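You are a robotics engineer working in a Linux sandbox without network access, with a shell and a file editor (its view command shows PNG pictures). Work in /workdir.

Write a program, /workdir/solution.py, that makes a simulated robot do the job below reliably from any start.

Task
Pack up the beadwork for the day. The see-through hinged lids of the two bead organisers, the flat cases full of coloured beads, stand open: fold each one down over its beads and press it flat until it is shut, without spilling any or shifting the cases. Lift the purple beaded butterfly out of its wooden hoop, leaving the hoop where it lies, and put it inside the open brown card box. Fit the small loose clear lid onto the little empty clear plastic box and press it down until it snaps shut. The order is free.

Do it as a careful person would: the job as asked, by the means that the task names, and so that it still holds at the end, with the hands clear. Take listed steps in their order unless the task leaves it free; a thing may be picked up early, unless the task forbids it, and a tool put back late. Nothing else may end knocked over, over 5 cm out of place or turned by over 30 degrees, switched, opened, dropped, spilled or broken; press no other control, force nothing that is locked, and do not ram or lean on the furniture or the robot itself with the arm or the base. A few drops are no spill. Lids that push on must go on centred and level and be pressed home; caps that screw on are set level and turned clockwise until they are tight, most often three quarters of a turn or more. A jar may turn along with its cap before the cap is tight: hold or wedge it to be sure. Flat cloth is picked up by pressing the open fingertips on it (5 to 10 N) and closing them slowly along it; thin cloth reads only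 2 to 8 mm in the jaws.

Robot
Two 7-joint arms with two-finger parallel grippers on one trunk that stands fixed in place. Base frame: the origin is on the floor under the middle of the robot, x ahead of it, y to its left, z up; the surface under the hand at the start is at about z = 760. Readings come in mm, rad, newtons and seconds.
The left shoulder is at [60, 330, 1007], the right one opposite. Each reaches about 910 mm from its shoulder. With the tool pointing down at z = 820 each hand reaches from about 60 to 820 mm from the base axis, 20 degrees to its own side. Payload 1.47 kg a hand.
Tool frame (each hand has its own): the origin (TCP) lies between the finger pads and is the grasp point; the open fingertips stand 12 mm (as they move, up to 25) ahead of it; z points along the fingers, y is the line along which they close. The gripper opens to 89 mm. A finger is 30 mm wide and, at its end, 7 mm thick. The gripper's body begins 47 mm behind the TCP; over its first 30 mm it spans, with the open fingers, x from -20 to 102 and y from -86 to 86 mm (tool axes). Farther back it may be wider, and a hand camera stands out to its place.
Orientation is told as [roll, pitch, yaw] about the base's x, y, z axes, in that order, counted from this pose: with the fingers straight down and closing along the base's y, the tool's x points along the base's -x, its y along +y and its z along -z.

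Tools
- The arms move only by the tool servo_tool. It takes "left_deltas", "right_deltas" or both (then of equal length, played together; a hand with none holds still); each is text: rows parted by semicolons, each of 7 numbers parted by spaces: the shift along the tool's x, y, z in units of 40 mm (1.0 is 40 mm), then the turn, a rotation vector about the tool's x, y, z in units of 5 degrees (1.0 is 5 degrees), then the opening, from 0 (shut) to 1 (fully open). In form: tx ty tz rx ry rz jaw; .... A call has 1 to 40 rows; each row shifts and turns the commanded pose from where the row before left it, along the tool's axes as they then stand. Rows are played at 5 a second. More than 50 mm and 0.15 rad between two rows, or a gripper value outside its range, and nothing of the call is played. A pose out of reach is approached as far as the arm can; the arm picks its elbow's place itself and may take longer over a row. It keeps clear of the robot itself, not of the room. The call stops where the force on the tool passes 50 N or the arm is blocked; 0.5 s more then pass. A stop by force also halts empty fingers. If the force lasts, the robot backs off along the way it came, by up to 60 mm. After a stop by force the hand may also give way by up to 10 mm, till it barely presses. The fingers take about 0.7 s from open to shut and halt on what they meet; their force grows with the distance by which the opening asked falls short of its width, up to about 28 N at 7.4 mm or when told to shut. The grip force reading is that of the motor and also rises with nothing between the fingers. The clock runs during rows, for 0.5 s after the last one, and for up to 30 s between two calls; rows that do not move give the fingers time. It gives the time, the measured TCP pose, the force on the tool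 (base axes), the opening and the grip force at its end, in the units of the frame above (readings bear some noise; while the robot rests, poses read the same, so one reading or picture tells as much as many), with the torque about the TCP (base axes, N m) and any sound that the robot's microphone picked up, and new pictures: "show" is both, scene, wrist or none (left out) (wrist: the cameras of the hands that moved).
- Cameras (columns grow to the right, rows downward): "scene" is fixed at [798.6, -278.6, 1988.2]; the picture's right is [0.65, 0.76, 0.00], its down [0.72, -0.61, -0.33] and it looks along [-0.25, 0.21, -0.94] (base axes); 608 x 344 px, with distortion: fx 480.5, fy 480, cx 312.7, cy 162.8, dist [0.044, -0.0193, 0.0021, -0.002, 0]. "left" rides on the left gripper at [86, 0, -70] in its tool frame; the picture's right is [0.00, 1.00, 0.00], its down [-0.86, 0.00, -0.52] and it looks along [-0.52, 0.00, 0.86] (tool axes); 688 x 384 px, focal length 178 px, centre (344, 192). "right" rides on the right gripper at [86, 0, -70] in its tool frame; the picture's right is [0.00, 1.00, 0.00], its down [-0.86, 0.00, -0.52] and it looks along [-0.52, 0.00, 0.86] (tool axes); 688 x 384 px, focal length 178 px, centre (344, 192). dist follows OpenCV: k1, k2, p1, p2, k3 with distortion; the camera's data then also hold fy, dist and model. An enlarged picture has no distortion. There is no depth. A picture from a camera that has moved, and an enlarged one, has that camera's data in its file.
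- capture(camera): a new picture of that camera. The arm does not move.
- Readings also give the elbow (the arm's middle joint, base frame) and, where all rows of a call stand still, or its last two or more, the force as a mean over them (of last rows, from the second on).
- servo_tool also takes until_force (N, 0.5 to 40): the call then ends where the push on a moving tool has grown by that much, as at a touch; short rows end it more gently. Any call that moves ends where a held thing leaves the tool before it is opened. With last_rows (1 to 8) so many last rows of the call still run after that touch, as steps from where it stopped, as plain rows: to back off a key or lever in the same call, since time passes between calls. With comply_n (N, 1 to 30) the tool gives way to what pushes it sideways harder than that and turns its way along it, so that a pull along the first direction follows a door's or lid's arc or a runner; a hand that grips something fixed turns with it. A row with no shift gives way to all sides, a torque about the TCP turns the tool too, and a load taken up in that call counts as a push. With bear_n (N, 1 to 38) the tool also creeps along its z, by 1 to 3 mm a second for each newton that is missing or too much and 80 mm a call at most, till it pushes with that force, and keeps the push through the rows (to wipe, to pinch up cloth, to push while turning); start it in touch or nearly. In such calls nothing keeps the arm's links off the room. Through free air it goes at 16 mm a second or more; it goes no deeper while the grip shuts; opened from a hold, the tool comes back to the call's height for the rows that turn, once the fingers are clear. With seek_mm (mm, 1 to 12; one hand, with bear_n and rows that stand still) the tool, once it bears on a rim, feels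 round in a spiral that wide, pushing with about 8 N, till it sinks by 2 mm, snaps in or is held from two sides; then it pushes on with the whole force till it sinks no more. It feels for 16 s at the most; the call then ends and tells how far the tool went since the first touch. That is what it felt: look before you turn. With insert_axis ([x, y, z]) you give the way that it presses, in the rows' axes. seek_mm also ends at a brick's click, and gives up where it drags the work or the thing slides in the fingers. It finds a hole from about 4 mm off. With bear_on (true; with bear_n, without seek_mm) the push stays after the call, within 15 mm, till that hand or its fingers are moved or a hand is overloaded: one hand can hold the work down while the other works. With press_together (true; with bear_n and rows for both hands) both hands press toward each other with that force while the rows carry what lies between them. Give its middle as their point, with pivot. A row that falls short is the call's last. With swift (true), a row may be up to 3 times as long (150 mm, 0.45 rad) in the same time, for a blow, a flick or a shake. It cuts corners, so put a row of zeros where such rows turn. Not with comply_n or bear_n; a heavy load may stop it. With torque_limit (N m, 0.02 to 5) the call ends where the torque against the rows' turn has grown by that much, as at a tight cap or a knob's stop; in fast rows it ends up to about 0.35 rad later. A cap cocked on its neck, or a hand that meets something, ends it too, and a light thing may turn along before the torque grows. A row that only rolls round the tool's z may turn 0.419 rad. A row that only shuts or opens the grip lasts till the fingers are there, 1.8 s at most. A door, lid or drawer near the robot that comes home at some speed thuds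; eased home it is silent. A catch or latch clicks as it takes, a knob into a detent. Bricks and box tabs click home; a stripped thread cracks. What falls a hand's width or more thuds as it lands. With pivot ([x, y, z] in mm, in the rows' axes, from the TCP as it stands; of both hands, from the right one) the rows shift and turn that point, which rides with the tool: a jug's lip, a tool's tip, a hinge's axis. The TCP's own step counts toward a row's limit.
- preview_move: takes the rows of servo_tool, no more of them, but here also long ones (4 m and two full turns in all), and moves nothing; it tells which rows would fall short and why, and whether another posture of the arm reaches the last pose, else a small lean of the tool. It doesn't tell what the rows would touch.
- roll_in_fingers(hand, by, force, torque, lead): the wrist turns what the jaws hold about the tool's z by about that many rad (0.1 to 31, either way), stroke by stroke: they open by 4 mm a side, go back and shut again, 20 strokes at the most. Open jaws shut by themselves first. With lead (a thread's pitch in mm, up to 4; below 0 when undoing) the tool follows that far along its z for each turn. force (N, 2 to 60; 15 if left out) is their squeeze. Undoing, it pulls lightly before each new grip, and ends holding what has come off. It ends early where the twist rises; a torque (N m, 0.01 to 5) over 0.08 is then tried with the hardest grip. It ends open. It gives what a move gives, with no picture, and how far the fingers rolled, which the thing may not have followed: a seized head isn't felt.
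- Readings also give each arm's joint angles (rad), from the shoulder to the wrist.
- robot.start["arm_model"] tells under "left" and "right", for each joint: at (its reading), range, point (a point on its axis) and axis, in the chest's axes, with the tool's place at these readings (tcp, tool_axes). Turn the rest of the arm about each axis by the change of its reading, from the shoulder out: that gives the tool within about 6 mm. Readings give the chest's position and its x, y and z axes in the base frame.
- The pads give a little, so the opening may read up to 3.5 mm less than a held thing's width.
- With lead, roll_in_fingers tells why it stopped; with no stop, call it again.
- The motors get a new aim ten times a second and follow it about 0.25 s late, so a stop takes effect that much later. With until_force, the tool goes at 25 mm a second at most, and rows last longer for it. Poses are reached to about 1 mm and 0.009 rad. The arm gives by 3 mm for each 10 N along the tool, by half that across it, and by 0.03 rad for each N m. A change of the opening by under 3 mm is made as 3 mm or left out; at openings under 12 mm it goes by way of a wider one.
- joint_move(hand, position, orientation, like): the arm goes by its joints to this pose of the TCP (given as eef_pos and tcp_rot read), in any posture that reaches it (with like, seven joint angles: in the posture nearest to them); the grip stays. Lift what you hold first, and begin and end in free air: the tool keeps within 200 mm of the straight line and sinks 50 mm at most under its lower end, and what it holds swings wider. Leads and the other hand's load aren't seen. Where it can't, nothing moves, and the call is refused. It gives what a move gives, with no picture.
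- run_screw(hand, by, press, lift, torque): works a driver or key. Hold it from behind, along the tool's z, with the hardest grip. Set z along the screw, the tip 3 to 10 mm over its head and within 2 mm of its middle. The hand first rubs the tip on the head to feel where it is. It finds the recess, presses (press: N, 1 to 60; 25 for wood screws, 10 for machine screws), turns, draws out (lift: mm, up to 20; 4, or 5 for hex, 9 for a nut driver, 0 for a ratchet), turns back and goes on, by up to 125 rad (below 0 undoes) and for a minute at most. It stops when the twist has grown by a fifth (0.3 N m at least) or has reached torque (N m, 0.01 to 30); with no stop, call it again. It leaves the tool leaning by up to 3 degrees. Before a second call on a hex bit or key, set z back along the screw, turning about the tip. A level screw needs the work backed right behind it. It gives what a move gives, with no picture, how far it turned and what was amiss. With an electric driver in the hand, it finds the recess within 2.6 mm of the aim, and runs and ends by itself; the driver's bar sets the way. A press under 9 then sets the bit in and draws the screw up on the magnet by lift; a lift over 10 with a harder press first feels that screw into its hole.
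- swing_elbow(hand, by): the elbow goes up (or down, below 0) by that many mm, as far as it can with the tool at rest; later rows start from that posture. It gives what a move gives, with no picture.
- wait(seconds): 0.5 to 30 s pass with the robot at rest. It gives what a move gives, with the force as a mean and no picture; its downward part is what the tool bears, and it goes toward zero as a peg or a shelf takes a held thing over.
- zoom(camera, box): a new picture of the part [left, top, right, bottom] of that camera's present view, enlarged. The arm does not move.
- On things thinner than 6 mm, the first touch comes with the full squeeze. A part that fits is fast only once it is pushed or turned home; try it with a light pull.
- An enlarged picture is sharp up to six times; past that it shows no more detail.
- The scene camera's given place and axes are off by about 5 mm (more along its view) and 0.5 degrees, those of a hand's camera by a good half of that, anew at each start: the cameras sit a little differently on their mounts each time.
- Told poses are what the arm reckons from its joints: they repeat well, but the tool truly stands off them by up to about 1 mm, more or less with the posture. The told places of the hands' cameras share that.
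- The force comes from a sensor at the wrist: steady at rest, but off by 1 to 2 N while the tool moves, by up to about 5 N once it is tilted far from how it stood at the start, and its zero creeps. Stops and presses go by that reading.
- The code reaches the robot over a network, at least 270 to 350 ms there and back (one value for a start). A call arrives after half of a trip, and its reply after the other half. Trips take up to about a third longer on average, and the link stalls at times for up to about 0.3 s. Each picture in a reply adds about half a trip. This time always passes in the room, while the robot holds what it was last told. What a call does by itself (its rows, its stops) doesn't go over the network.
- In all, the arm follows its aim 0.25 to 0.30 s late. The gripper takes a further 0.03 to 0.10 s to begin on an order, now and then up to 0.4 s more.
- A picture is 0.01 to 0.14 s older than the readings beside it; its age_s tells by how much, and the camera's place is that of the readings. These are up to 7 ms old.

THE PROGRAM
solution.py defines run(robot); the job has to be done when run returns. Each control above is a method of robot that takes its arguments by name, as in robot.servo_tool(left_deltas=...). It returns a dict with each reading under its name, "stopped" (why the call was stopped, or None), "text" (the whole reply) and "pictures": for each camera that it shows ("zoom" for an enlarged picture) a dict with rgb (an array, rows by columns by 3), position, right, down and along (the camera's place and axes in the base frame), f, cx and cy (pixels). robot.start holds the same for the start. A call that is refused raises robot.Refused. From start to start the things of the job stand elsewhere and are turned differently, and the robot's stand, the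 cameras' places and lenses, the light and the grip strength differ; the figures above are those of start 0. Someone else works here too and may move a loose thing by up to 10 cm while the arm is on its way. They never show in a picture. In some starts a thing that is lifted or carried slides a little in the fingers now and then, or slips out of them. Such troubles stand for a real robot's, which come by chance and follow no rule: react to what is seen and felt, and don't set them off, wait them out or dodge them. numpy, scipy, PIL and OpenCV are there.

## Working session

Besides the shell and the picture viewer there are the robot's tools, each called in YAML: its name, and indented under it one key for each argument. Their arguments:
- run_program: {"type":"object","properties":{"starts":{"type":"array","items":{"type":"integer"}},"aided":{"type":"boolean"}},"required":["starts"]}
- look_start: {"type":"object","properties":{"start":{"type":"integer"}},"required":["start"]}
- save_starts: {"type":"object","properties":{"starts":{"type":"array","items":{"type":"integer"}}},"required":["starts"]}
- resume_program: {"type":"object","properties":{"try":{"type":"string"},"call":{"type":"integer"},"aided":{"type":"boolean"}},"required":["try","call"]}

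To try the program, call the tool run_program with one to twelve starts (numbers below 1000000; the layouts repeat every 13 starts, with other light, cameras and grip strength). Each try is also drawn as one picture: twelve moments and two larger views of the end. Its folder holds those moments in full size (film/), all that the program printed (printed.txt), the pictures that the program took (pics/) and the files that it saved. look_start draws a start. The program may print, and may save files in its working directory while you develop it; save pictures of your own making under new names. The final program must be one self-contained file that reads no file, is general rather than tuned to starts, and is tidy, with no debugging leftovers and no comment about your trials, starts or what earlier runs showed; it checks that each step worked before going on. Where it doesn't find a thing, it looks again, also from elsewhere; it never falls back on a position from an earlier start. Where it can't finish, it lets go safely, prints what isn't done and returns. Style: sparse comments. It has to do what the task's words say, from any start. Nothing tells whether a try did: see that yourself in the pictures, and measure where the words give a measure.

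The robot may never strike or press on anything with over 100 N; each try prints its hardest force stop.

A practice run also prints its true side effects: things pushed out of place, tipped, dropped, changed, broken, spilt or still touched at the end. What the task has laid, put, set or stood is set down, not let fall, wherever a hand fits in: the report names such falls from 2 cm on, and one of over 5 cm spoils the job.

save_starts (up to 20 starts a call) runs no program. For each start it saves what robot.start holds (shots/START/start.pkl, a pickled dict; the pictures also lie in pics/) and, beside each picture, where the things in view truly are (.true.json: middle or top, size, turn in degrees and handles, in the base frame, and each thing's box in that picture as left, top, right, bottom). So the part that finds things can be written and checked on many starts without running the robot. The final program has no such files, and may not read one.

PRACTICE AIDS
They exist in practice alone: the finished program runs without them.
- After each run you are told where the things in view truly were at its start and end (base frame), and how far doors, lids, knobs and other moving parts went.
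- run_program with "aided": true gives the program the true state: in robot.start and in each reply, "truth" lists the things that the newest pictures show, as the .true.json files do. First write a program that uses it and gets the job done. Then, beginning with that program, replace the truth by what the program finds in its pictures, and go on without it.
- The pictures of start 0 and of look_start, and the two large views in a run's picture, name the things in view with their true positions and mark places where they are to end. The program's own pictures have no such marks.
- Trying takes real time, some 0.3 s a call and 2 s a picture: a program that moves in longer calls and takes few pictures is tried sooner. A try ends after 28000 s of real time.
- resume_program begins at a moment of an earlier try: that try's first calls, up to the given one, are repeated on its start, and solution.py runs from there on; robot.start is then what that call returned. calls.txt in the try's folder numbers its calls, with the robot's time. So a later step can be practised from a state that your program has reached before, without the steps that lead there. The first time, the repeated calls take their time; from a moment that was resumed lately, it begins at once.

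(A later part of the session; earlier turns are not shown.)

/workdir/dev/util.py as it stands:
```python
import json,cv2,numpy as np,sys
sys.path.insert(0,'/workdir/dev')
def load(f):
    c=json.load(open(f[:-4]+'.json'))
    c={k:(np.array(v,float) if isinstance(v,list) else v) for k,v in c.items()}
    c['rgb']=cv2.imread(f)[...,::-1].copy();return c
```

```bash
cd /workdir; ls; ls dev; cat dev/mk.sh; cat dev/core.py
```

```text
dev
pics
runs
shots
solution.py
start0
core.py
dv.py
e1.py
e10.py
e11.py
e2.py
e3.py
e4.py
e5.py
e6.py
e7.py
e8.py
e9.py
fine.py
fly.pkl
lib0.py
m0.png
m12.png
m6.png
mk.sh
mont.py
outl.py
prog.py
q1.py
q2.py
s1.py
s2.py
see.py
st.py
summ.py
t.png
t1.py
t2.png
t2.py
t3.py
t4.py
t5.py
t6.py
t7.py
tile.py
util.py
cd /workdir; cat dev/core.py dev/see.py $(ls dev/fine.py dev/job.py 2>/dev/null) > dev/prog.py
"""Packs up the beadwork: shuts both organisers, boxes the butterfly, snaps the small lid on."""
import cv2
import numpy as np
from scipy.ndimage import gaussian_filter1d, map_coordinates
from scipy.optimize import least_squares, minimize
from scipy.spatial.transform import Rotation

UP = np.array([0.0, 0.0, 1.0])
FLIP = np.diag([-1.0, 1.0, -1.0])
rad = np.radians


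class Failed(Exception):
    pass


# ---------------------------------------------------------------- geometry

def turn(vector):
    return Rotation.from_rotvec(vector).as_matrix()


def spin(angle):
    return turn(angle * UP)


def toward(angle):
    return np.array([np.cos(angle), np.sin(angle), 0.0])


def bearing(vector):
    return np.arctan2(vector[1], vector[0])


def wrap(angle, period=2 * np.pi):
    return (angle + period / 2) % period - period / 2


def point(xy, z):
    return np.array([xy[0], xy[1], z], float)


def tool(heading, lean=0.0):
    """Fingers down, camera on the side of heading, fingertips leaning that way."""
    return spin(heading) @ turn([0, -lean, 0]) @ spin(np.pi) @ FLIP


def tip_length(opening):
    return np.interp(opening, [0, 22, 40, 53, 67, 89], [24.8, 25.5, 24.2, 22.6, 19.5, 12.2])


# ---------------------------------------------------------------- pictures

class View:
    """A picture and the camera that took it."""

    def __init__(self, picture, origin=None, axes=None):
        self.rgb = picture["rgb"]
        self.origin = np.array(picture["position"], float) if origin is None else origin
        self.axes = np.array([picture[k] for k in ("right", "down", "along")], float) if axes is None else axes
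        self.focal = np.array([picture["f"], picture.get("fy", picture["f"])], float)
        self.centre = np.array([picture["cx"], picture["cy"]], float)
        self.dist = picture.get("dist")

    def project(self, points):
        d = (np.asarray(points, float) - self.origin) @ self.axes.T
        depth = np.maximum(d[..., 2], 1e-3)
        x, y = d[..., 0] / depth, d[..., 1] / depth
        if self.dist is not None:
            k1, k2, p1, p2, k3 = self.dist
            r2 = np.minimum(x * x + y * y, 2.0)
            k = 1 + r2 * (k1 + r2 * (k2 + r2 * k3))
            x, y = (x * k + 2 * p1 * x * y + p2 * (r2 + 2 * x * x),
                    y * k + 2 * p2 * x * y + p1 * (r2 + 2 * y * y))
        return np.stack([x, y], -1) * self.focal + self.centre

    def sample(self, points, image=None):
        """Values of the picture at these places; NaN outside it."""
        image = self.rgb.astype(np.float32) if image is None else image
        uv = np.clip(self.project(points) - 0.5, -9, 9999).astype(np.float32)
        return cv2.remap(image, uv[..., 0], uv[..., 1], cv2.INTER_LINEAR,
                         borderMode=cv2.BORDER_CONSTANT, borderValue=(np.nan,) * 4)


def enlarge(robot, camera, view, points):
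    """Zooms on the part of the view that holds these places."""
    size = np.array(view.rgb.shape[1::-1], float)
    uv = np.clip(view.project(points), 0, size)
    low, high = uv.min(0), uv.max(0)
    half = size / 2 * np.clip(((high - low) / size).max(), 1 / 6, 1)
    middle = np.clip((low + high) / 2, half, size - half)
    box = np.round(np.r_[middle - half, middle + half]).astype(int).tolist()
    return robot.zoom(camera=camera, box=box)["pictures"]["zoom"]


def square(centre, half):
    return np.asarray(centre) + half * np.array([[1, 1, 0], [1, -1, 0], [-1, -1, 0], [-1, 1, 0]])


# ---------------------------------------------------------------- arms

class Arm:
    def __init__(self, robot, side):
        self.robot, self.side = robot, side
        self.sign = 1 if side == "left" else -1
        self.shoulder = np.add(robot.start["chest position"], robot.start["arm_model"][side]["point"][0])
        self.read(robot.start)
        self.jaw = min(1.0, self.width / 89)
        self.resync()
        self.lens = View(robot.start["pictures"][side])
        self.mount = self.R.T @ (self.lens.origin - self.p)
        self.mount_axes = self.lens.axes @ self.R
        self.calibrated = False

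    def read(self, reply):
        self.reply = reply
        self.p = np.array(reply[self.side + "_eef_pos"], float)
        self.R = Rotation.from_euler("xyz", reply[self.side + "_tcp_rot"]).as_matrix() @ FLIP
        self.width = reply[self.side + "_width"]
        self.force = np.array(reply[self.side + "_ft_force"], float)

    def resync(self):
        self.aim_p, self.aim_R = self.p.copy(), self.R.copy()

    def outward(self, place):
        return bearing(np.asarray(place) - self.shoulder)

    def reaches(self, p, R, margin=0.0):
        v = p - 247 * R[:, 2] - self.shoulder
        along = v @ R[:, 2]
        return np.hypot(np.linalg.norm(v - along * R[:, 2]) - 76, along) <= 640 - margin

    def rows(self, way, step, angle):
        p, R, rows = self.aim_p, self.aim_R, []
        for goal, goal_R in way:
            goal_R = R if goal_R is None else goal_R
            twist = Rotation.from_matrix(R.T @ goal_R).as_rotvec()
            n = max(1, int(np.ceil(max(np.linalg.norm(goal - p) / step, np.linalg.norm(twist) / angle))))
            for _ in range(n):
                rows.append([*(R.T @ (goal - p) / n / 40), *(np.degrees(twist / n) / 5), self.jaw])
                R = R @ turn(twist / n)
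            p = np.array(goal, float)
        return rows, p, R

    def text(self, rows):
        return {self.side + "_deltas": "; ".join(" ".join("%.5f" % v for v in row) for row in rows)}

    def follow(self, way, step=45.0, angle=0.14, **options):
        """Goes through these poses; gives the reason of a stop, or None."""
        rows, self.aim_p, self.aim_R = self.rows(way, step, angle)
        for i in range(0, len(rows), 40):
            self.read(self.robot.servo_tool(**self.text(rows[i:i + 40]), **options))
            if self.reply["stopped"]:
                self.aim_p = self.p.copy()
                return self.reply["stopped"]
        return None

    def move(self, p, R=None, **options):
        return self.follow([(np.asarray(p, float), R)], **options)

    def grip(self, opening):
        self.jaw = opening / 89
        return self.move(self.aim_p)

    def swing(self, p, R):
        angles = Rotation.from_matrix(R @ FLIP).as_euler("xyz")
        self.read(self.robot.joint_move(hand=self.side, position=[float(v) for v in p],
                                        orientation=[float(v) for v in angles]))
        self.aim_p, self.aim_R = np.array(p, float), R

    def look(self, points):
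        """An enlarged picture of these places from the hand's camera."""
        self.lens.origin, self.lens.axes = self.p + self.R @ self.mount, self.mount_axes @ self.R.T
        return View(enlarge(self.robot, self.side, self.lens, points), self.lens.origin, self.lens.axes)

    def over(self, place, height):
        """A pose that holds the camera above the place."""
        heading = self.outward(place)
        away = np.linalg.norm((place - self.shoulder)[:2])
        R = tool(heading, rad(np.clip((away - 330) / 6, 0, 31)))
        p = place + height * UP - R @ self.mount + toward(heading) * max(0, 340 - away)
        while not self.reaches(p, R, 10):
            p = p - 10 * toward(heading)
        return p, R
```

```bash
cd /workdir; cat dev/see.py; cat dev/fine.py
```

```text
# ---------------------------------------------------------------- shapes of the things

def blur(image, sigma):
    return cv2.GaussianBlur(image, (0, 0), sigma)


def blueness(rgb):
    return np.log((rgb[..., 2] + 12) / (rgb[..., 0] + 12))


def purpleness(rgb):
    return np.clip((np.log((rgb[..., 2] + 14) / (rgb[..., 1] + 14)) - 0.15) / 0.3, 0, 1)


def darkness(rgb):
    return -np.log(rgb.mean(-1) + 12)


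def rounded(length, width, radius):
    corners = []
    for k, (su, sv) in enumerate([(1, 1), (-1, 1), (-1, -1), (1, -1)]):
        middle = np.array([su * (length / 2 - radius), sv * (width / 2 - radius)])
        corners += [middle + radius * toward(a)[:2] for a in np.linspace(k, k + 1, 7) * np.pi / 2]
    return np.array(corners + corners[:1])


def along(lines, spacing):
    """Points on these polylines, and the normals there (outward on anticlockwise ones)."""
    points, normals = [], []
    for line in lines:
        for a, b in zip(line[:-1], line[1:]):
            a, d = np.asarray(a, float), np.subtract(b, a)
            n = max(1, round(np.hypot(*d) / spacing))
            points += [a + d * (i + 0.5) / n for i in range(n)]
            normals += [np.array([d[1], -d[0]]) / np.hypot(*d)] * n
    return np.array(points), np.array(normals)


def band(outlines, near, far, spacing):
    """Points that lie between near and far outside the outlines (below 0: inside)."""
    span = np.abs(np.vstack(outlines)).max() + max(far, 0) + spacing
    ticks = np.arange(-span, span, spacing)
    ticks -= ticks.mean()
    contours = [np.array(o, np.float32) for o in outlines]
    return np.array([(u, v) for u in ticks for v in ticks
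                     if near <= -max(cv2.pointPolygonTest(c, (u, v), True) for c in contours) <= far])


class Shape:
    """A thing as seen from above: its edges, and a colour that sets it off."""

    def __init__(self, name, height, period, lines, colour=None, more=None, less=None, weight=0.0):
        self.name, self.height, self.period = name, height, period
        self.edge, normals = along(lines, 1.5)
        self.slant = np.arctan2(normals[:, 1], normals[:, 0])
        self.colour, self.more, self.less, self.weight = colour, more, less, weight
        self.radius = np.linalg.norm(self.edge if colour is None else np.vstack([self.edge, more, less]), axis=1).max()

    def terms(self, angle):
        """For each layer of a plan: the points to read and their weights."""
        R, n = spin(angle)[:2, :2].T, len(self.edge)
        terms = [(self.edge @ R, np.cos(2 * (self.slant + angle)) / n),
                 (self.edge @ R, np.sin(2 * (self.slant + angle)) / n)]
        if self.colour:
            weights = np.r_[np.full(len(self.more), 1 / len(self.more)), np.full(len(self.less), -1 / len(self.less))]
            terms.append((np.vstack([self.more, self.less]) @ R, self.weight * weights))
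        return terms


def organiser(name, columns, rows):
    u, v = columns * 15, rows * 15
    lines = [rounded(2 * u + 3, 2 * v + 3, 9)]
    lines += [[(x, -v), (x, v)] for x in range(30 - u, u, 30)] + [[(-u, y), (u, y)] for y in range(30 - v, v, 30)]
    rim = [rounded(2 * u + 4, 2 * v + 4, 9)]
    shape = Shape(name, 23, np.pi, lines, darkness, band(rim, 4, 10, 3), band(rim, -6, 0, 3), 0.15)
    shape.length, shape.width = 2 * u + 4, 2 * v + 4
    return shape


def clear_thing(name, height, length, width):
    outline = [rounded(length, width, 8)]
    return Shape(name, height, np.pi, outline, blueness, band(outline, -99, -2, 2), band(outline, 3, 12, 2), 1.0)


WING = np.array([(13, 8), (19, 14), (22.5, 25), (24, 38), (23.5, 52), (20, 62), (13, 64), (5, 59), (-2, 52),
                 (-9, 42), (-13, 36.5), (-20, 38), (-30, 33), (-40, 27.5), (-52, 29), (-62, 30.5), (-64, 27),
                 (-61, 23), (-50, 19), (-42, 14), (-37, 7), (-33, 3.5), (-20, 4.5), (-5, 6), (5, 7), (13, 8)])
WINGS = [WING, WING[::-1] * [1, -1]]
FEELER = np.array([62.0, -5.0])
CARD_RIM = [rounded(148, 128, 1)]

ORGANISERS = [organiser("long organiser", 8, 3), organiser("wide organiser", 6, 4)]
BUTTERFLY = Shape("butterfly", 16, 2 * np.pi, WINGS, purpleness, band(WINGS, -99, -1, 2), band(WINGS, 1, 12, 2), 1.0)
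CARD_BOX = Shape("card box", 35, np.pi, CARD_RIM, darkness, band(CARD_RIM, -12, -2, 3), band(CARD_RIM, -99, -30, 3), 0.5)
SMALL_BOX = clear_thing("small box", 17.5, 50, 40)
SMALL_LID = clear_thing("small lid", 3, 53, 43)


# ---------------------------------------------------------------- finding them

class Sighting:
    def __init__(self, place, angle, score):
        self.place, self.angle, self.score = place, angle, score


def plan(view, shape, centre, z, half, grain):
    """The view redrawn from above at height z, as layers: edge direction (two) and colour."""
    ticks = np.arange(-round(half / grain), round(half / grain) + 1) * grain
    x, y = np.meshgrid(centre[0] + ticks, centre[1] + ticks)
    depth = np.linalg.norm(point(centre, z) - view.origin)
    smooth = blur(view.rgb.astype(np.float32), max(0.3, 0.4 * grain * view.focal[0] / depth))
    rgb = view.sample(np.dstack([x, y, np.full_like(x, z)]), smooth)
    seen = cv2.erode(np.isfinite(rgb[..., 0]).astype(np.uint8), np.ones((3, 3)))
    if seen.sum() < 50:
        return None
    rgb = np.where(np.isfinite(rgb), rgb, np.nanmedian(rgb, (0, 1))).astype(np.float32)
    level = np.log(rgb + 25)
    gx, gy = (cv2.Scharr(level, -1, *d, scale=1 / 32) * seen[..., None] for d in ((1, 0), (0, 1)))
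    xx, yy, xy = (blur((a * b).mean(2), 0.8) for a, b in ((gx, gx), (gy, gy), (gx, gy)))
    strength = xx + yy + 0.025 ** 2
    layers = [(xx - yy) / strength, 2 * xy / strength]
    if shape.colour:
        layers.append(shape.colour(rgb).astype(np.float32))
    return layers


def match(view, shape, centre, z, span, grain, count=1):
    """The best fits of the shape within span of centre."""
    pad, reach = int(shape.radius / grain) + 2, int(span / grain)
    layers = plan(view, shape, centre, z, (pad + reach) * grain, grain)
    if layers is None:
        return []
    angles = np.linspace(0, shape.period, int(shape.period * shape.radius / max(1.5 * grain, 3)), endpoint=False)
    scores = []
    for angle in angles:
        total = 0
        for layer, (points, weights) in zip(layers, shape.terms(angle)):
            kernel = np.zeros((2 * pad + 1,) * 2, np.float32)
            cells = np.round(points / grain).astype(int) + pad
            np.add.at(kernel, (cells[:, 1], cells[:, 0]), weights)
            total = total + cv2.matchTemplate(layer, kernel, cv2.TM_CCORR)
        scores.append(total)
    best, turned = np.max(scores, 0), np.argmax(scores, 0)

    def misfit(pose):
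        total = 0.0
        for layer, (points, weights) in zip(layers, shape.terms(pose[2] / shape.radius)):
            cells = (points + pose[:2]) / grain + pad + reach
            total -= map_coordinates(layer, cells.T[::-1], order=1, mode="nearest") @ weights
        return total

    found = []
    for _ in range(count):
        row, column = np.unravel_index(best.argmax(), best.shape)
        guess = np.array([(column - reach) * grain, (row - reach) * grain, angles[turned[row, column]] * shape.radius])
        fit = minimize(misfit, guess, method="Nelder-Mead", options={
            "initial_simplex": guess + grain * np.vstack([np.zeros(3), np.eye(3)]), "xatol": 0.03, "fatol": 1e-4})
        found.append(Sighting(point(centre[:2] + fit.x[:2], z), fit.x[2] / shape.radius, -fit.fun))
        cv2.circle(best, (int(column), int(row)), int(0.8 * shape.radius / grain), -9, -1)
    return sorted(found, key=lambda s: -s.score)


# ---------------------------------------------------------------- fitting outlines closely

def fit_edges(views, layer, model, guess, spread, searches, contrast):
    """Moves a model's edges onto the steps where the layer falls off outward.

    model(x, view) gives points, outward normals and tangents. Returns x and the share of points that fit.
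    """
    x, guess = np.array(guess, float), np.array(guess, float)
    images = [layer(blur(v.rgb.astype(np.float32), 0.7)).astype(np.float32) for v in views]
    for search in searches:
        offsets, width = np.arange(-search - 1, search + 1.01, 0.1), 2 + search
        goals = []
        for view, image in zip(views, images):
            points, normals, tangents = model(x, view)
            profile = view.sample(points[:, None] + offsets[:, None] * normals[:, None], image)
            fall = np.nan_to_num(-gaussian_filter1d(profile, width, axis=1, order=1))[:, 10:-10] * width * 2.5
            best = fall.argmax(1)
            good = (fall.max(1) > contrast) & (best > 0) & (best < fall.shape[1] - 1)
            pixels = view.project(points + offsets[10 + best, None] * normals)
            run = view.project(points + tangents) - view.project(points)
            across = run[:, ::-1] * [1, -1] / np.linalg.norm(run, axis=1, keepdims=True)
            scale = np.linalg.norm(points - view.origin, axis=1) / view.focal[0]
            goals.append((view, pixels, across * scale[:, None], good))

        def gaps(x):
            return np.concatenate([((v.project(model(x, v)[0]) - pixels) * across).sum(1)[good]
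                                   for v, pixels, across, good in goals])

        def residuals(x):
            g = gaps(x) / (0.2 * search)
            return np.r_[np.sign(g) * np.sqrt(np.log1p(g * g)) * 0.5, (x - guess) / spread]

        x = least_squares(residuals, x, x_scale=spread).x
    return x, (np.abs(gaps(x)) < 0.5 * searches[-1]).sum() / sum(len(g[3]) for g in goals)


class Pose:
    def __init__(self, p, R):
        self.p, self.R = p, R

    def at(self, points):
        return self.p + np.asarray(points, float) @ self.R.T

    def moved(self, x):
        """Shifted by x[:3] mm and turned by x[3:] degrees, along its own axes."""
        return Pose(self.at(x[:3]), self.R @ turn(rad(x[3:])))


def fit_slab(views, layer, outlines, thickness, pose, spread, searches, contrast, keep=None):
    """The pose of a flat thing's top face, from its silhouette."""
    points, normals = (np.c_[a, np.zeros(len(a))] for a in along(outlines, 1.2))
    if keep:
        points, normals = points[keep(points)], normals[keep(points)]
    low = {v: ((v.origin - pose.at(points)) * (normals @ pose.R.T)).sum(1) > 0 for v in views}

    def model(x, view):
        new = pose.moved(x)
        return (new.at(points - thickness * np.outer(low[view], UP)), normals @ new.R.T,
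                np.cross(UP, normals) @ new.R.T)

    x, share = fit_edges(views, layer, model, np.zeros(6), np.array(spread, float), searches, contrast)
    return pose.moved(x), share


def finger_edges(opening):
    tip, half = tip_length(opening) - 1.9, opening / 2
    edges = []
    for s in (1, -1):
        edges += [((15.3, s * (half + t), tip), (0, 0, 1), (0, 1, 0)) for t in np.linspace(3, 6, 10)]
        edges += [((15.3, s * (half + 7.3), tip - t), (0, s, 0), (0, 0, 1)) for t in np.linspace(3, 14, 14)]
        edges += [((t, s * half, tip), (0, -s, 0), (1, 0, 0)) for t in np.linspace(-9, 9, 14)]
    return [np.array(a, float) for a in zip(*edges)]


def fit_fingers(view, hand, opening):
    """Where the fingers truly are, as the view shows them."""
    points, normals, tangents = finger_edges(opening)
    pivot = (view.origin - hand.p) @ hand.R
    camera = Pose(view.origin, hand.R)

    def model(x, _):
        new = camera.moved(x)
        return new.at(points - pivot), normals @ new.R.T, tangents @ new.R.T

    x, share = fit_edges([view], darkness, model, np.zeros(6), np.array([3, 3, 3, 0.3, 0.3, 0.3]),
                         (7, 4, 2, 0.8, 0.5), 0.2)
    seen = camera.moved(x)
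    return Pose(seen.at(-pivot), seen.R), share
```

```bash
cd /workdir; cat dev/dv.py; cat dev/s2.py; cat dev/t1.py
```

```text
import sys,pickle,json,glob,cv2,numpy as np
sys.path.insert(0,'/workdir/dev')
from prog import *
np.set_printoptions(precision=2,suppress=True,linewidth=200)
def V(d):
    v=View.__new__(View);v.__dict__.update(d);return v
def logs():
    return {int(f.split('start')[1].split('/')[0]):pickle.load(open(f,'rb')) for f in sorted(glob.glob('/workdir/runs/019_*/log.pkl'))}
def tile(ims,cols,sc=1,out='/workdir/dev/t.png',names=None):
    ims=[np.nan_to_num(i) for i in ims];ims=[np.clip(i if i.ndim==3 else np.dstack([i]*3),0,255).astype(np.uint8) for i in ims]
    H=max(i.shape[0] for i in ims);W=max(i.shape[1] for i in ims);rows=(len(ims)+cols-1)//cols
    M=np.zeros((rows*H,cols*W,3),np.uint8)
    for k,i in enumerate(ims):
        i=np.ascontiguousarray(i)
        if names: cv2.putText(i,str(names[k]),(3,14),0,.5,(255,255,0),1)
        M[k//cols*H:k//cols*H+i.shape[0],k%cols*W:k%cols*W+i.shape[1]]=i
    cv2.imwrite(out,cv2.resize(M[...,::-1],None,fx=sc,fy=sc,interpolation=cv2.INTER_AREA if sc<1 else cv2.INTER_CUBIC))
def shot(i,cam='scene'):
    s=pickle.load(open(f'/workdir/shots/{i}/start.pkl','rb'));return View(s['pictures'][cam])
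def shot_truth(i):
    T={}
    for c in ['scene','left','right']:
        for t in json.load(open(f'/workdir/shots/{i}/pics/000_{c}.true.json'))['things']: T[t['name']+('_top' if 'top' in t else '')]=t
    return T
def rect(v,C,a,hu,hv,res,z,slope=0,grid=10,gam=1):
    us=np.arange(hu,-hu,-res);vs=np.arange(hv,-hv,-res);U,W=np.meshgrid(us,vs,indexing='ij')
    P=point(C,z)+U[...,None]*(toward(a)+slope*UP)+W[...,None]*toward(a+np.pi/2)
    w=np.nan_to_num(v.sample(P));w=np.ascontiguousarray((255*(w/255)**gam).astype(np.uint8))
    if grid:
        for k in range(-200,200,grid):
            y=int(round((hu-k)/res));x=int(round((hv-k)/res))
            o=w.copy();cv2.line(o,(0,y),(3000,y),(0,255,0),1);cv2.line(o,(x,0),(x,3000),(0,255,0),1);w=cv2.addWeighted(w,.6,o,.4,0)
            cv2.putText(w,str(k),(2,y-2),0,.4,(255,255,0),1);cv2.putText(w,str(k),(x+2,12),0,.4,(255,255,0),1)
    return w
LAY={0:(50,-50,306,87,149,312,259,69),1:(0,-50,335,-69,-35,302,291,-11),2:(0,0,336,-181,-19,377,292,-80),3:(50,-100,288,-244,39,408,25,169),4:(0,-50,329,-144,-176,272,135,109),5:(0,-50,378,173,138,288,-65,66),6:(0,-50,343,26,66,344,301,30),7:(0,0,345,-226,-172,315,328,-166),8:(0,0,246,-23,45,363,282,-126),9:(0,-50,234,-58,59,306,295,177),10:(0,-100,212,-161,104,322,100,-176),11:(50,-100,447,-126,90,309,129,-158),12:(0,-50,377,-219,34,285,175,-151)}
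def true(s):
    dx,dy,a,b,c,d,e,f=LAY[s%13]
    return {'long organiser':(698+dx,-22+dy,137),'wide organiser':(677+dx,192+dy,47),'butterfly':(785.5+dx,67+dy,-20),'card box':(d,e,f),'small box':(a,b,c),'small lid':(430+dx,-110+dy,-90)}
SHAPES=ORGANISERS+[BUTTERFLY,CARD_BOX,SMALL_BOX,SMALL_LID]
def report(v,s,sh,centre,span,grain,count=3):
    f=match(v,sh,np.array(centre,float),760+sh.height,span,grain,count);t=true(s)[sh.name]
    hit=[k for k,x in enumerate(f) if np.hypot(*(x.place[:2]-t[:2]))<22]
    oth=[x for k,x in enumerate(f) if k not in hit]
    o='%.2f'%oth[0].score if oth else '-'
    if oth and (not hit or hit[0]>0): o+='@%d,%d'%tuple(oth[0].place[:2])
    if not hit: return 'MISS/'+o
    x=f[hit[0]];return '%.2f/%s e%.0f,%.0f,%.0f'%(x.score,o,*(x.place[:2]-t[:2]),np.degrees(wrap(x.angle-rad(t[2]),sh.period)))
def draw(v,P,sc=2,im=None,col=(255,0,0)):
    im=cv2.resize(v.rgb,None,fx=sc,fy=sc,interpolation=cv2.INTER_CUBIC) if im is None else im
    for u in v.project(P): cv2.circle(im,(int(round((u[0]*sc-.5)*16)),int(round((u[1]*sc-.5)*16))),14,col,-1,cv2.LINE_AA,4)
    return im
def rel(a,b): return np.r_[a.R.T@(b.p-a.p),np.degrees(Rotation.from_matrix(a.R.T@b.R).as_rotvec())]
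from util import load
MA=np.array([[0,1,0],[-0.8563,0,-0.5165],[-0.5165,0,0.8563]]);MO=np.array([86.2,0,-69.5])
def old(f,cal=None):
    v=View(load(f));R=Rotation.from_matrix(v.axes.T@MA).as_matrix();h=Pose(v.origin-R@MO,R)
    if cal is not None: v.origin=h.at(cal[0]);v.axes=cal[1]@R.T
    return v,h
def calib(v,h,w):
    f,sh=fit_fingers(v,h,w);print('cal',rel(h,f),sh);return f.R.T@(v.origin-f.p),v.axes@f.R
def outline3(o,pose,th=0): 
    P=along(o,1.2)[0];P=np.c_[P,0*P[:,0]-th];return pose.at(P)
def pr(tag,p,sh): print(tag,p.p,np.degrees(Rotation.from_matrix(p.R).as_euler('xyz')),'%.2f'%sh)
import pickle
def run(robot):
    T={t['name']:t for t in robot.start['truth']}
    L,A=Arm(robot,'left'),Arm(robot,'right');log={}
    for a in (L,A):
        p=np.array([260,580*a.sign,1120.]);a.jaw=0.62;a.move(point(a.p,max(a.p[2],1120)));a.swing(p,tool(a.outward(p)))
    H=np.array(T['cut bead organiser lid']['pivot'])-[663,-59,781]
    P=H+[510,-170,763];views=[]
    def fingers(a):
        t=tip_length(a.width);pts=a.p+np.array([[15,a.width/2+16,t+8],[15,-a.width/2-16,t+8],[-15,0,t-10]])@a.R.T
        v=a.look(pts);return dict(v.__dict__,p=a.p,R=a.R,w=a.width)
    A.move(P+[0,0,200],tool(0))
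    for h,z,lean in [(0,90,0),(-100,90,0),(-100,150,0),(-50,100,20),(0,160,0),(0,100,25),(80,90,0),(80,120,20),(160,90,0),(160,150,0)]:
        R=tool(rad(h),rad(lean));p=P+z*UP-toward(rad(h))*(25+lean*1.5)
        A.move(p,R);v=A.look(square(P,45));views.append(dict(v.__dict__,p=A.p,R=A.R,w=A.width))
    A.move(P+[0,0,100],tool(rad(80)));A.move(P+[-20,0,100],tool(0))
    fs=[]
    for w in [55,25,0,43,80]:
        A.grip(w);A.move(A.aim_p);fs.append(fingers(A))
    pickle.dump(dict(views=views,fs=fs,P=P,mount=A.mount,axes=A.mount_axes),open('log.pkl','wb'))
from dv import *
import time
G=logs()
for s,v in [(s,V(G[s]['scene'])) for s in G]+[(s,shot(s)) for s in range(20)]:
    t=time.time()
    print(s,' | '.join(report(v,s,sh,(580,30),460,3 if sh.radius>50 else 2) for sh in SHAPES),'%.0fs'%(time.time()-t))
```

```bash
cd /workdir; cat dev/e4.py; echo ------; cat dev/e10.py; echo -----; cat dev/lib0.py | head -120; ls runs
```

```text
def run(robot):
    s=robot.start;T=truth(s)
    L=Arm(robot,'left');A=Arm(robot,'right')
    for arm,name,W in [(A,'cut',100),(L,'seed',130)]:
        t=T[name+' bead organiser lid'];H=np.array(t['pivot']);ax=np.array(t['axis']);ax/=np.linalg.norm(ax)
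        d=np.cross(Z,ax);az=np.arctan2(d[1],d[0])
        R=down(np.pi+az,D(25),az)
        r=W-30
        p=lidpose(H,d,D(91),r,30,R)
        sg=1 if arm is L else -1
        arm.jm([450,250*sg,1050],down(np.pi+az));arm.st()
        arm.go(p+[0,0,100],R,0.0);arm.st()
        o=arm.go(p,R);arm.st()
        o=arm.play(arm.rows([(lidpose(H,d,D(a),r,8,R),R) for a in [91,80,70,60]],step=8));arm.st();print(ang(o))
        o=arm.go(lidpose(H,d,0,W-2,20,R),R,show='both');arm.st();print(ang(o))
        c=o['pictures'][arm.side]
        zoom_at(robot,arm.side,c,H+d*W,60)
        for f in [5,8,11,15,20,25,30]:
            o=arm.go(arm.p+[0,0,-30],R,step=2,until_force=f);arm.st('f=%d'%f);print(ang(o))
        o=arm.go(lidpose(H,d,0,W-2,20,R),R,show='both');print(ang(o))
        zoom_at(robot,arm.side,o['pictures'][arm.side],H+d*W,60)
        arm.go([450,250*sg,1050],down(np.pi+az))
    print({k:(t['centre'],t.get('yaw'),t.get('size'),t.get('handles')) for k,t in truth(o).items() if 'organiser' in k})
    L.go([700,100,1000],down(np.pi,D(25),0))
    for p,R in [([740,140,860],down(np.pi-D(20),D(35),-D(20))),([750,70,860],down(np.pi-D(20),D(35),-D(20))),([700,10,860],down(np.pi-D(20),D(35),-D(20))),([700,95,850],down(np.pi-D(20),D(50),-D(20))),([775,170,840],down(np.pi-D(100),D(45),-D(100)))]:
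        o=L.go(p,R,show='wrist');L.st()
        zoom_at(robot,'left',o['pictures']['left'],[785,65,777],55)
    L.go([740,170,1000])
------
def sb(o):
    return [(t['centre'],t.get('yaw'),t.get('tilt')) for k,t in truth(o).items() if 'findings' in k]
def run(robot):
    A=Arm(robot,'right');A.jaw=0.38
    o=robot.start
    A.go([336,-181,812],down(np.pi+D(-19)));A.cp=A.p.copy()
    for k,(dx,dy,dyaw) in enumerate([(0,0,0),(1,1,0),(-1,-1,0),(1,-1,1.5),(-1,1,-1.5)]):
        t=truth(o)['small findings box'];a=D(t['yaw']+dyaw)
        R=down(np.pi+a);B=Rz(a)
        c=np.array([t['centre'][0],t['centre'][1],777.4])+B@[dx,dy,0]
        sg=1 if k%2==0 else -1
        Tl=Rot.from_rotvec(B@np.array([-0.066,0.052,0])*sg).as_matrix()
        lid=np.array([0,0,24.4])
        def pose(off,z,T,piv=np.zeros(3)):
            Rr=T@R
            return c+B@np.array([off*sg,off*sg,0])+z*Z-Rr@lid,Rr
        o=A.go(*pose(2.3,5,Tl))
        p,Rr=pose(2.3,-3,Tl)
        o=A.go(p,Rr,step=0.6,until_force=1.5);z=(A.p+Rr@lid)[2]-777.4
        def rel(): return np.round(B.T@(A.p+A.R@lid-c),1)
        r0=rel();o=A.go(*pose(2.3,z+1.1,Tl));r1=rel();s0=sb(o)[0]
        o=A.go(*pose(-1.8,z+1.1,Tl),step=1.2);s1=[r0,r1,s0,rel(),sb(o)]
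        o=A.play(A.rows([pose(-1.8,z+0.0,Rot.from_rotvec(B@np.array([-0.033,0.026,0])*sg).as_matrix()),pose(-1.6,z-1.3,np.eye(3))],step=0.4,astep=0.02));f=A.F.copy()
        o=A.go(A.cp-5*Z,step=0.6,until_force=2.5);print((dx,dy,dyaw),'z %.1f'%z,s1,f,rel(),extra(o),sb(o))
        o=A.go(A.p+9*Z,step=3)
-----
import numpy as np, cv2, pickle
from scipy.spatial.transform import Rotation as Rot
R0=np.diag([-1.,1.,-1.])
def rpy2R(r): return Rot.from_euler('xyz',r).as_matrix()@R0
def R2rpy(R): return Rot.from_matrix(R@R0).as_euler('xyz')
def Rz(a): return Rot.from_rotvec([0,0,a]).as_matrix()
def down(yaw,tilt=0.,tdir=0.):
    ax=np.array([np.sin(tdir),-np.cos(tdir),0])
    return Rot.from_rotvec(ax*tilt).as_matrix()@Rz(yaw)@R0
D=np.radians
def project(c,P):
    d=np.atleast_2d(P)-c['position']
    x=d@c['right']/(d@c['along']); y=d@c['down']/(d@c['along'])
    if 'dist' in c and c['dist'] is not None:
        k1,k2,p1,p2,k3=c['dist']; r2=x*x+y*y; k=1+k1*r2+k2*r2*r2+k3*r2**3
        x,y=x*k+2*p1*x*y+p2*(r2+2*x*x),y*k+p1*(r2+2*y*y)+2*p2*x*y
    return np.stack([c['f']*x+c['cx'],c.get('fy',c['f'])*y+c['cy']],-1)
class Arm:
    def __init__(s,robot,side):
        s.r=robot;s.side=side;s.read(robot.start);s.jaw=min(1,s.width/89);s.sync()
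    def sync(s): s.cp,s.cR=s.p.copy(),s.R.copy()
    def read(s,o):
        s.o=o;k=s.side
        s.p=np.array(o[k+'_eef_pos'],float);s.R=rpy2R(o[k+'_tcp_rot']);s.width=o[k+'_width'];s.F=np.array(o[k+'_ft_force']);s.q=np.array(o[k+'_joint angles'])
    def rows(s,way,step=40,astep=0.13):
        p,R=s.cp,s.cR;out=[];j0=s.jaw
        for w in way:
            p1=np.array(w[0],float) if w[0] is not None else p;R1=w[1] if w[1] is not None else R;j=w[2] if len(w)>2 and w[2] is not None else j0
            rv=Rot.from_matrix(R.T@R1).as_rotvec()
            n=max(1,int(np.ceil(max(np.linalg.norm(p1-p)/step,np.linalg.norm(rv)/astep))))
            dp=(p1-p)/n;dR=Rot.from_rotvec(rv/n).as_matrix()
            for i in range(n):
                out.append(list(R.T@dp/40)+list(np.degrees(rv/n)/5)+[j]);R=R@dR
            p=p1;R=R1;j0=j
        s.jaw=j0;s.cp,s.cR=p,R
        return out
    def play(s,rows,**kw):
        for i in range(0,len(rows),40):
            t='; '.join(' '.join('%.5f'%v for v in r) for r in rows[i:i+40])
            o=s.r.servo_tool(**{s.side+'_deltas':t},**kw);s.read(o)
            if o['stopped']:
                if 'as much as was asked' not in o['stopped']: print('STOP',o['stopped'])
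                s.cp=s.p.copy();break
        return o
    def go(s,p=None,R=None,jaw=None,step=40,astep=0.13,**kw):
        return s.play(s.rows([(p,R,jaw)],step,astep),**kw)
    def jm(s,p,R,like=None):
        kw={} if like is None else {'like':list(map(float,like))}
        o=s.r.joint_move(hand=s.side,position=list(map(float,p)),orientation=list(map(float,R2rpy(R))),**kw);s.read(o);s.cp,s.cR=np.array(p,float),R;return o
    def st(s,tag=''):
        print(tag,s.side,'t',s.o['time_s'],'p',s.p,'err',np.round(s.p-s.cp,1),np.round(Rot.from_matrix(s.R@s.cR.T).as_rotvec()*1000).astype(int),'w',s.width,'F',s.F,'gf',s.o[s.side+'_gripper_force'],extra(s.o))
def truth(o):
    return {t['name']+('_top' if 'top' in t else ''):t for t in o.get('truth',[])}
def zoom_at(robot,cam,c,P,half,asp=688/384):
    u=project(c,P)[0]
    H,W=c['rgb'].shape[:2]
    b=[max(0,u[0]-half*asp),max(0,u[1]-half),min(W,u[0]+half*asp),min(H,u[1]+half)]
    return robot.zoom(camera=cam,box=[int(round(v)) for v in b])

def extra(o):
    return [l[:150] for l in o['text'].split('\n') if not l.startswith(('left_','right_','chest','time_s','truth','left joints','right joints','stopped in'))]
def ang(o):
    return {k[:4]:t['now'] for k,t in truth(o).items() if 'organiser lid' in k}
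Z=np.array([0,0,1.])
def camR_pose(P,yaw,dist,tilt=0.,tdir=0.):
    R=down(yaw,tilt,tdir)
    al=R@np.array([-0.516,0,0.857])
    return np.array(P)-al*dist-R@np.array([86,0,-70.]),R
def lidpose(H,d,a,r,h,R):
    u=np.cos(a)*d+np.sin(a)*Z;n=-np.sin(a)*d+np.cos(a)*Z
    s=15*abs(n@R[:,0])+7*abs(n@R[:,1])
    return H+r*u+(h+s)*n-25*R[:,2]
002_start2
003_start2
004_start2
005_start2
006_start2
007_start2
008_start2
009_start2
010_start2
011_start2
012_start2
013_start2
014_start2
015_start2
016_start2
017_start2
018_start2
019_start0
019_start1
019_start3
019_start4
019_start5
019_start7
020_start1
020_start7
```

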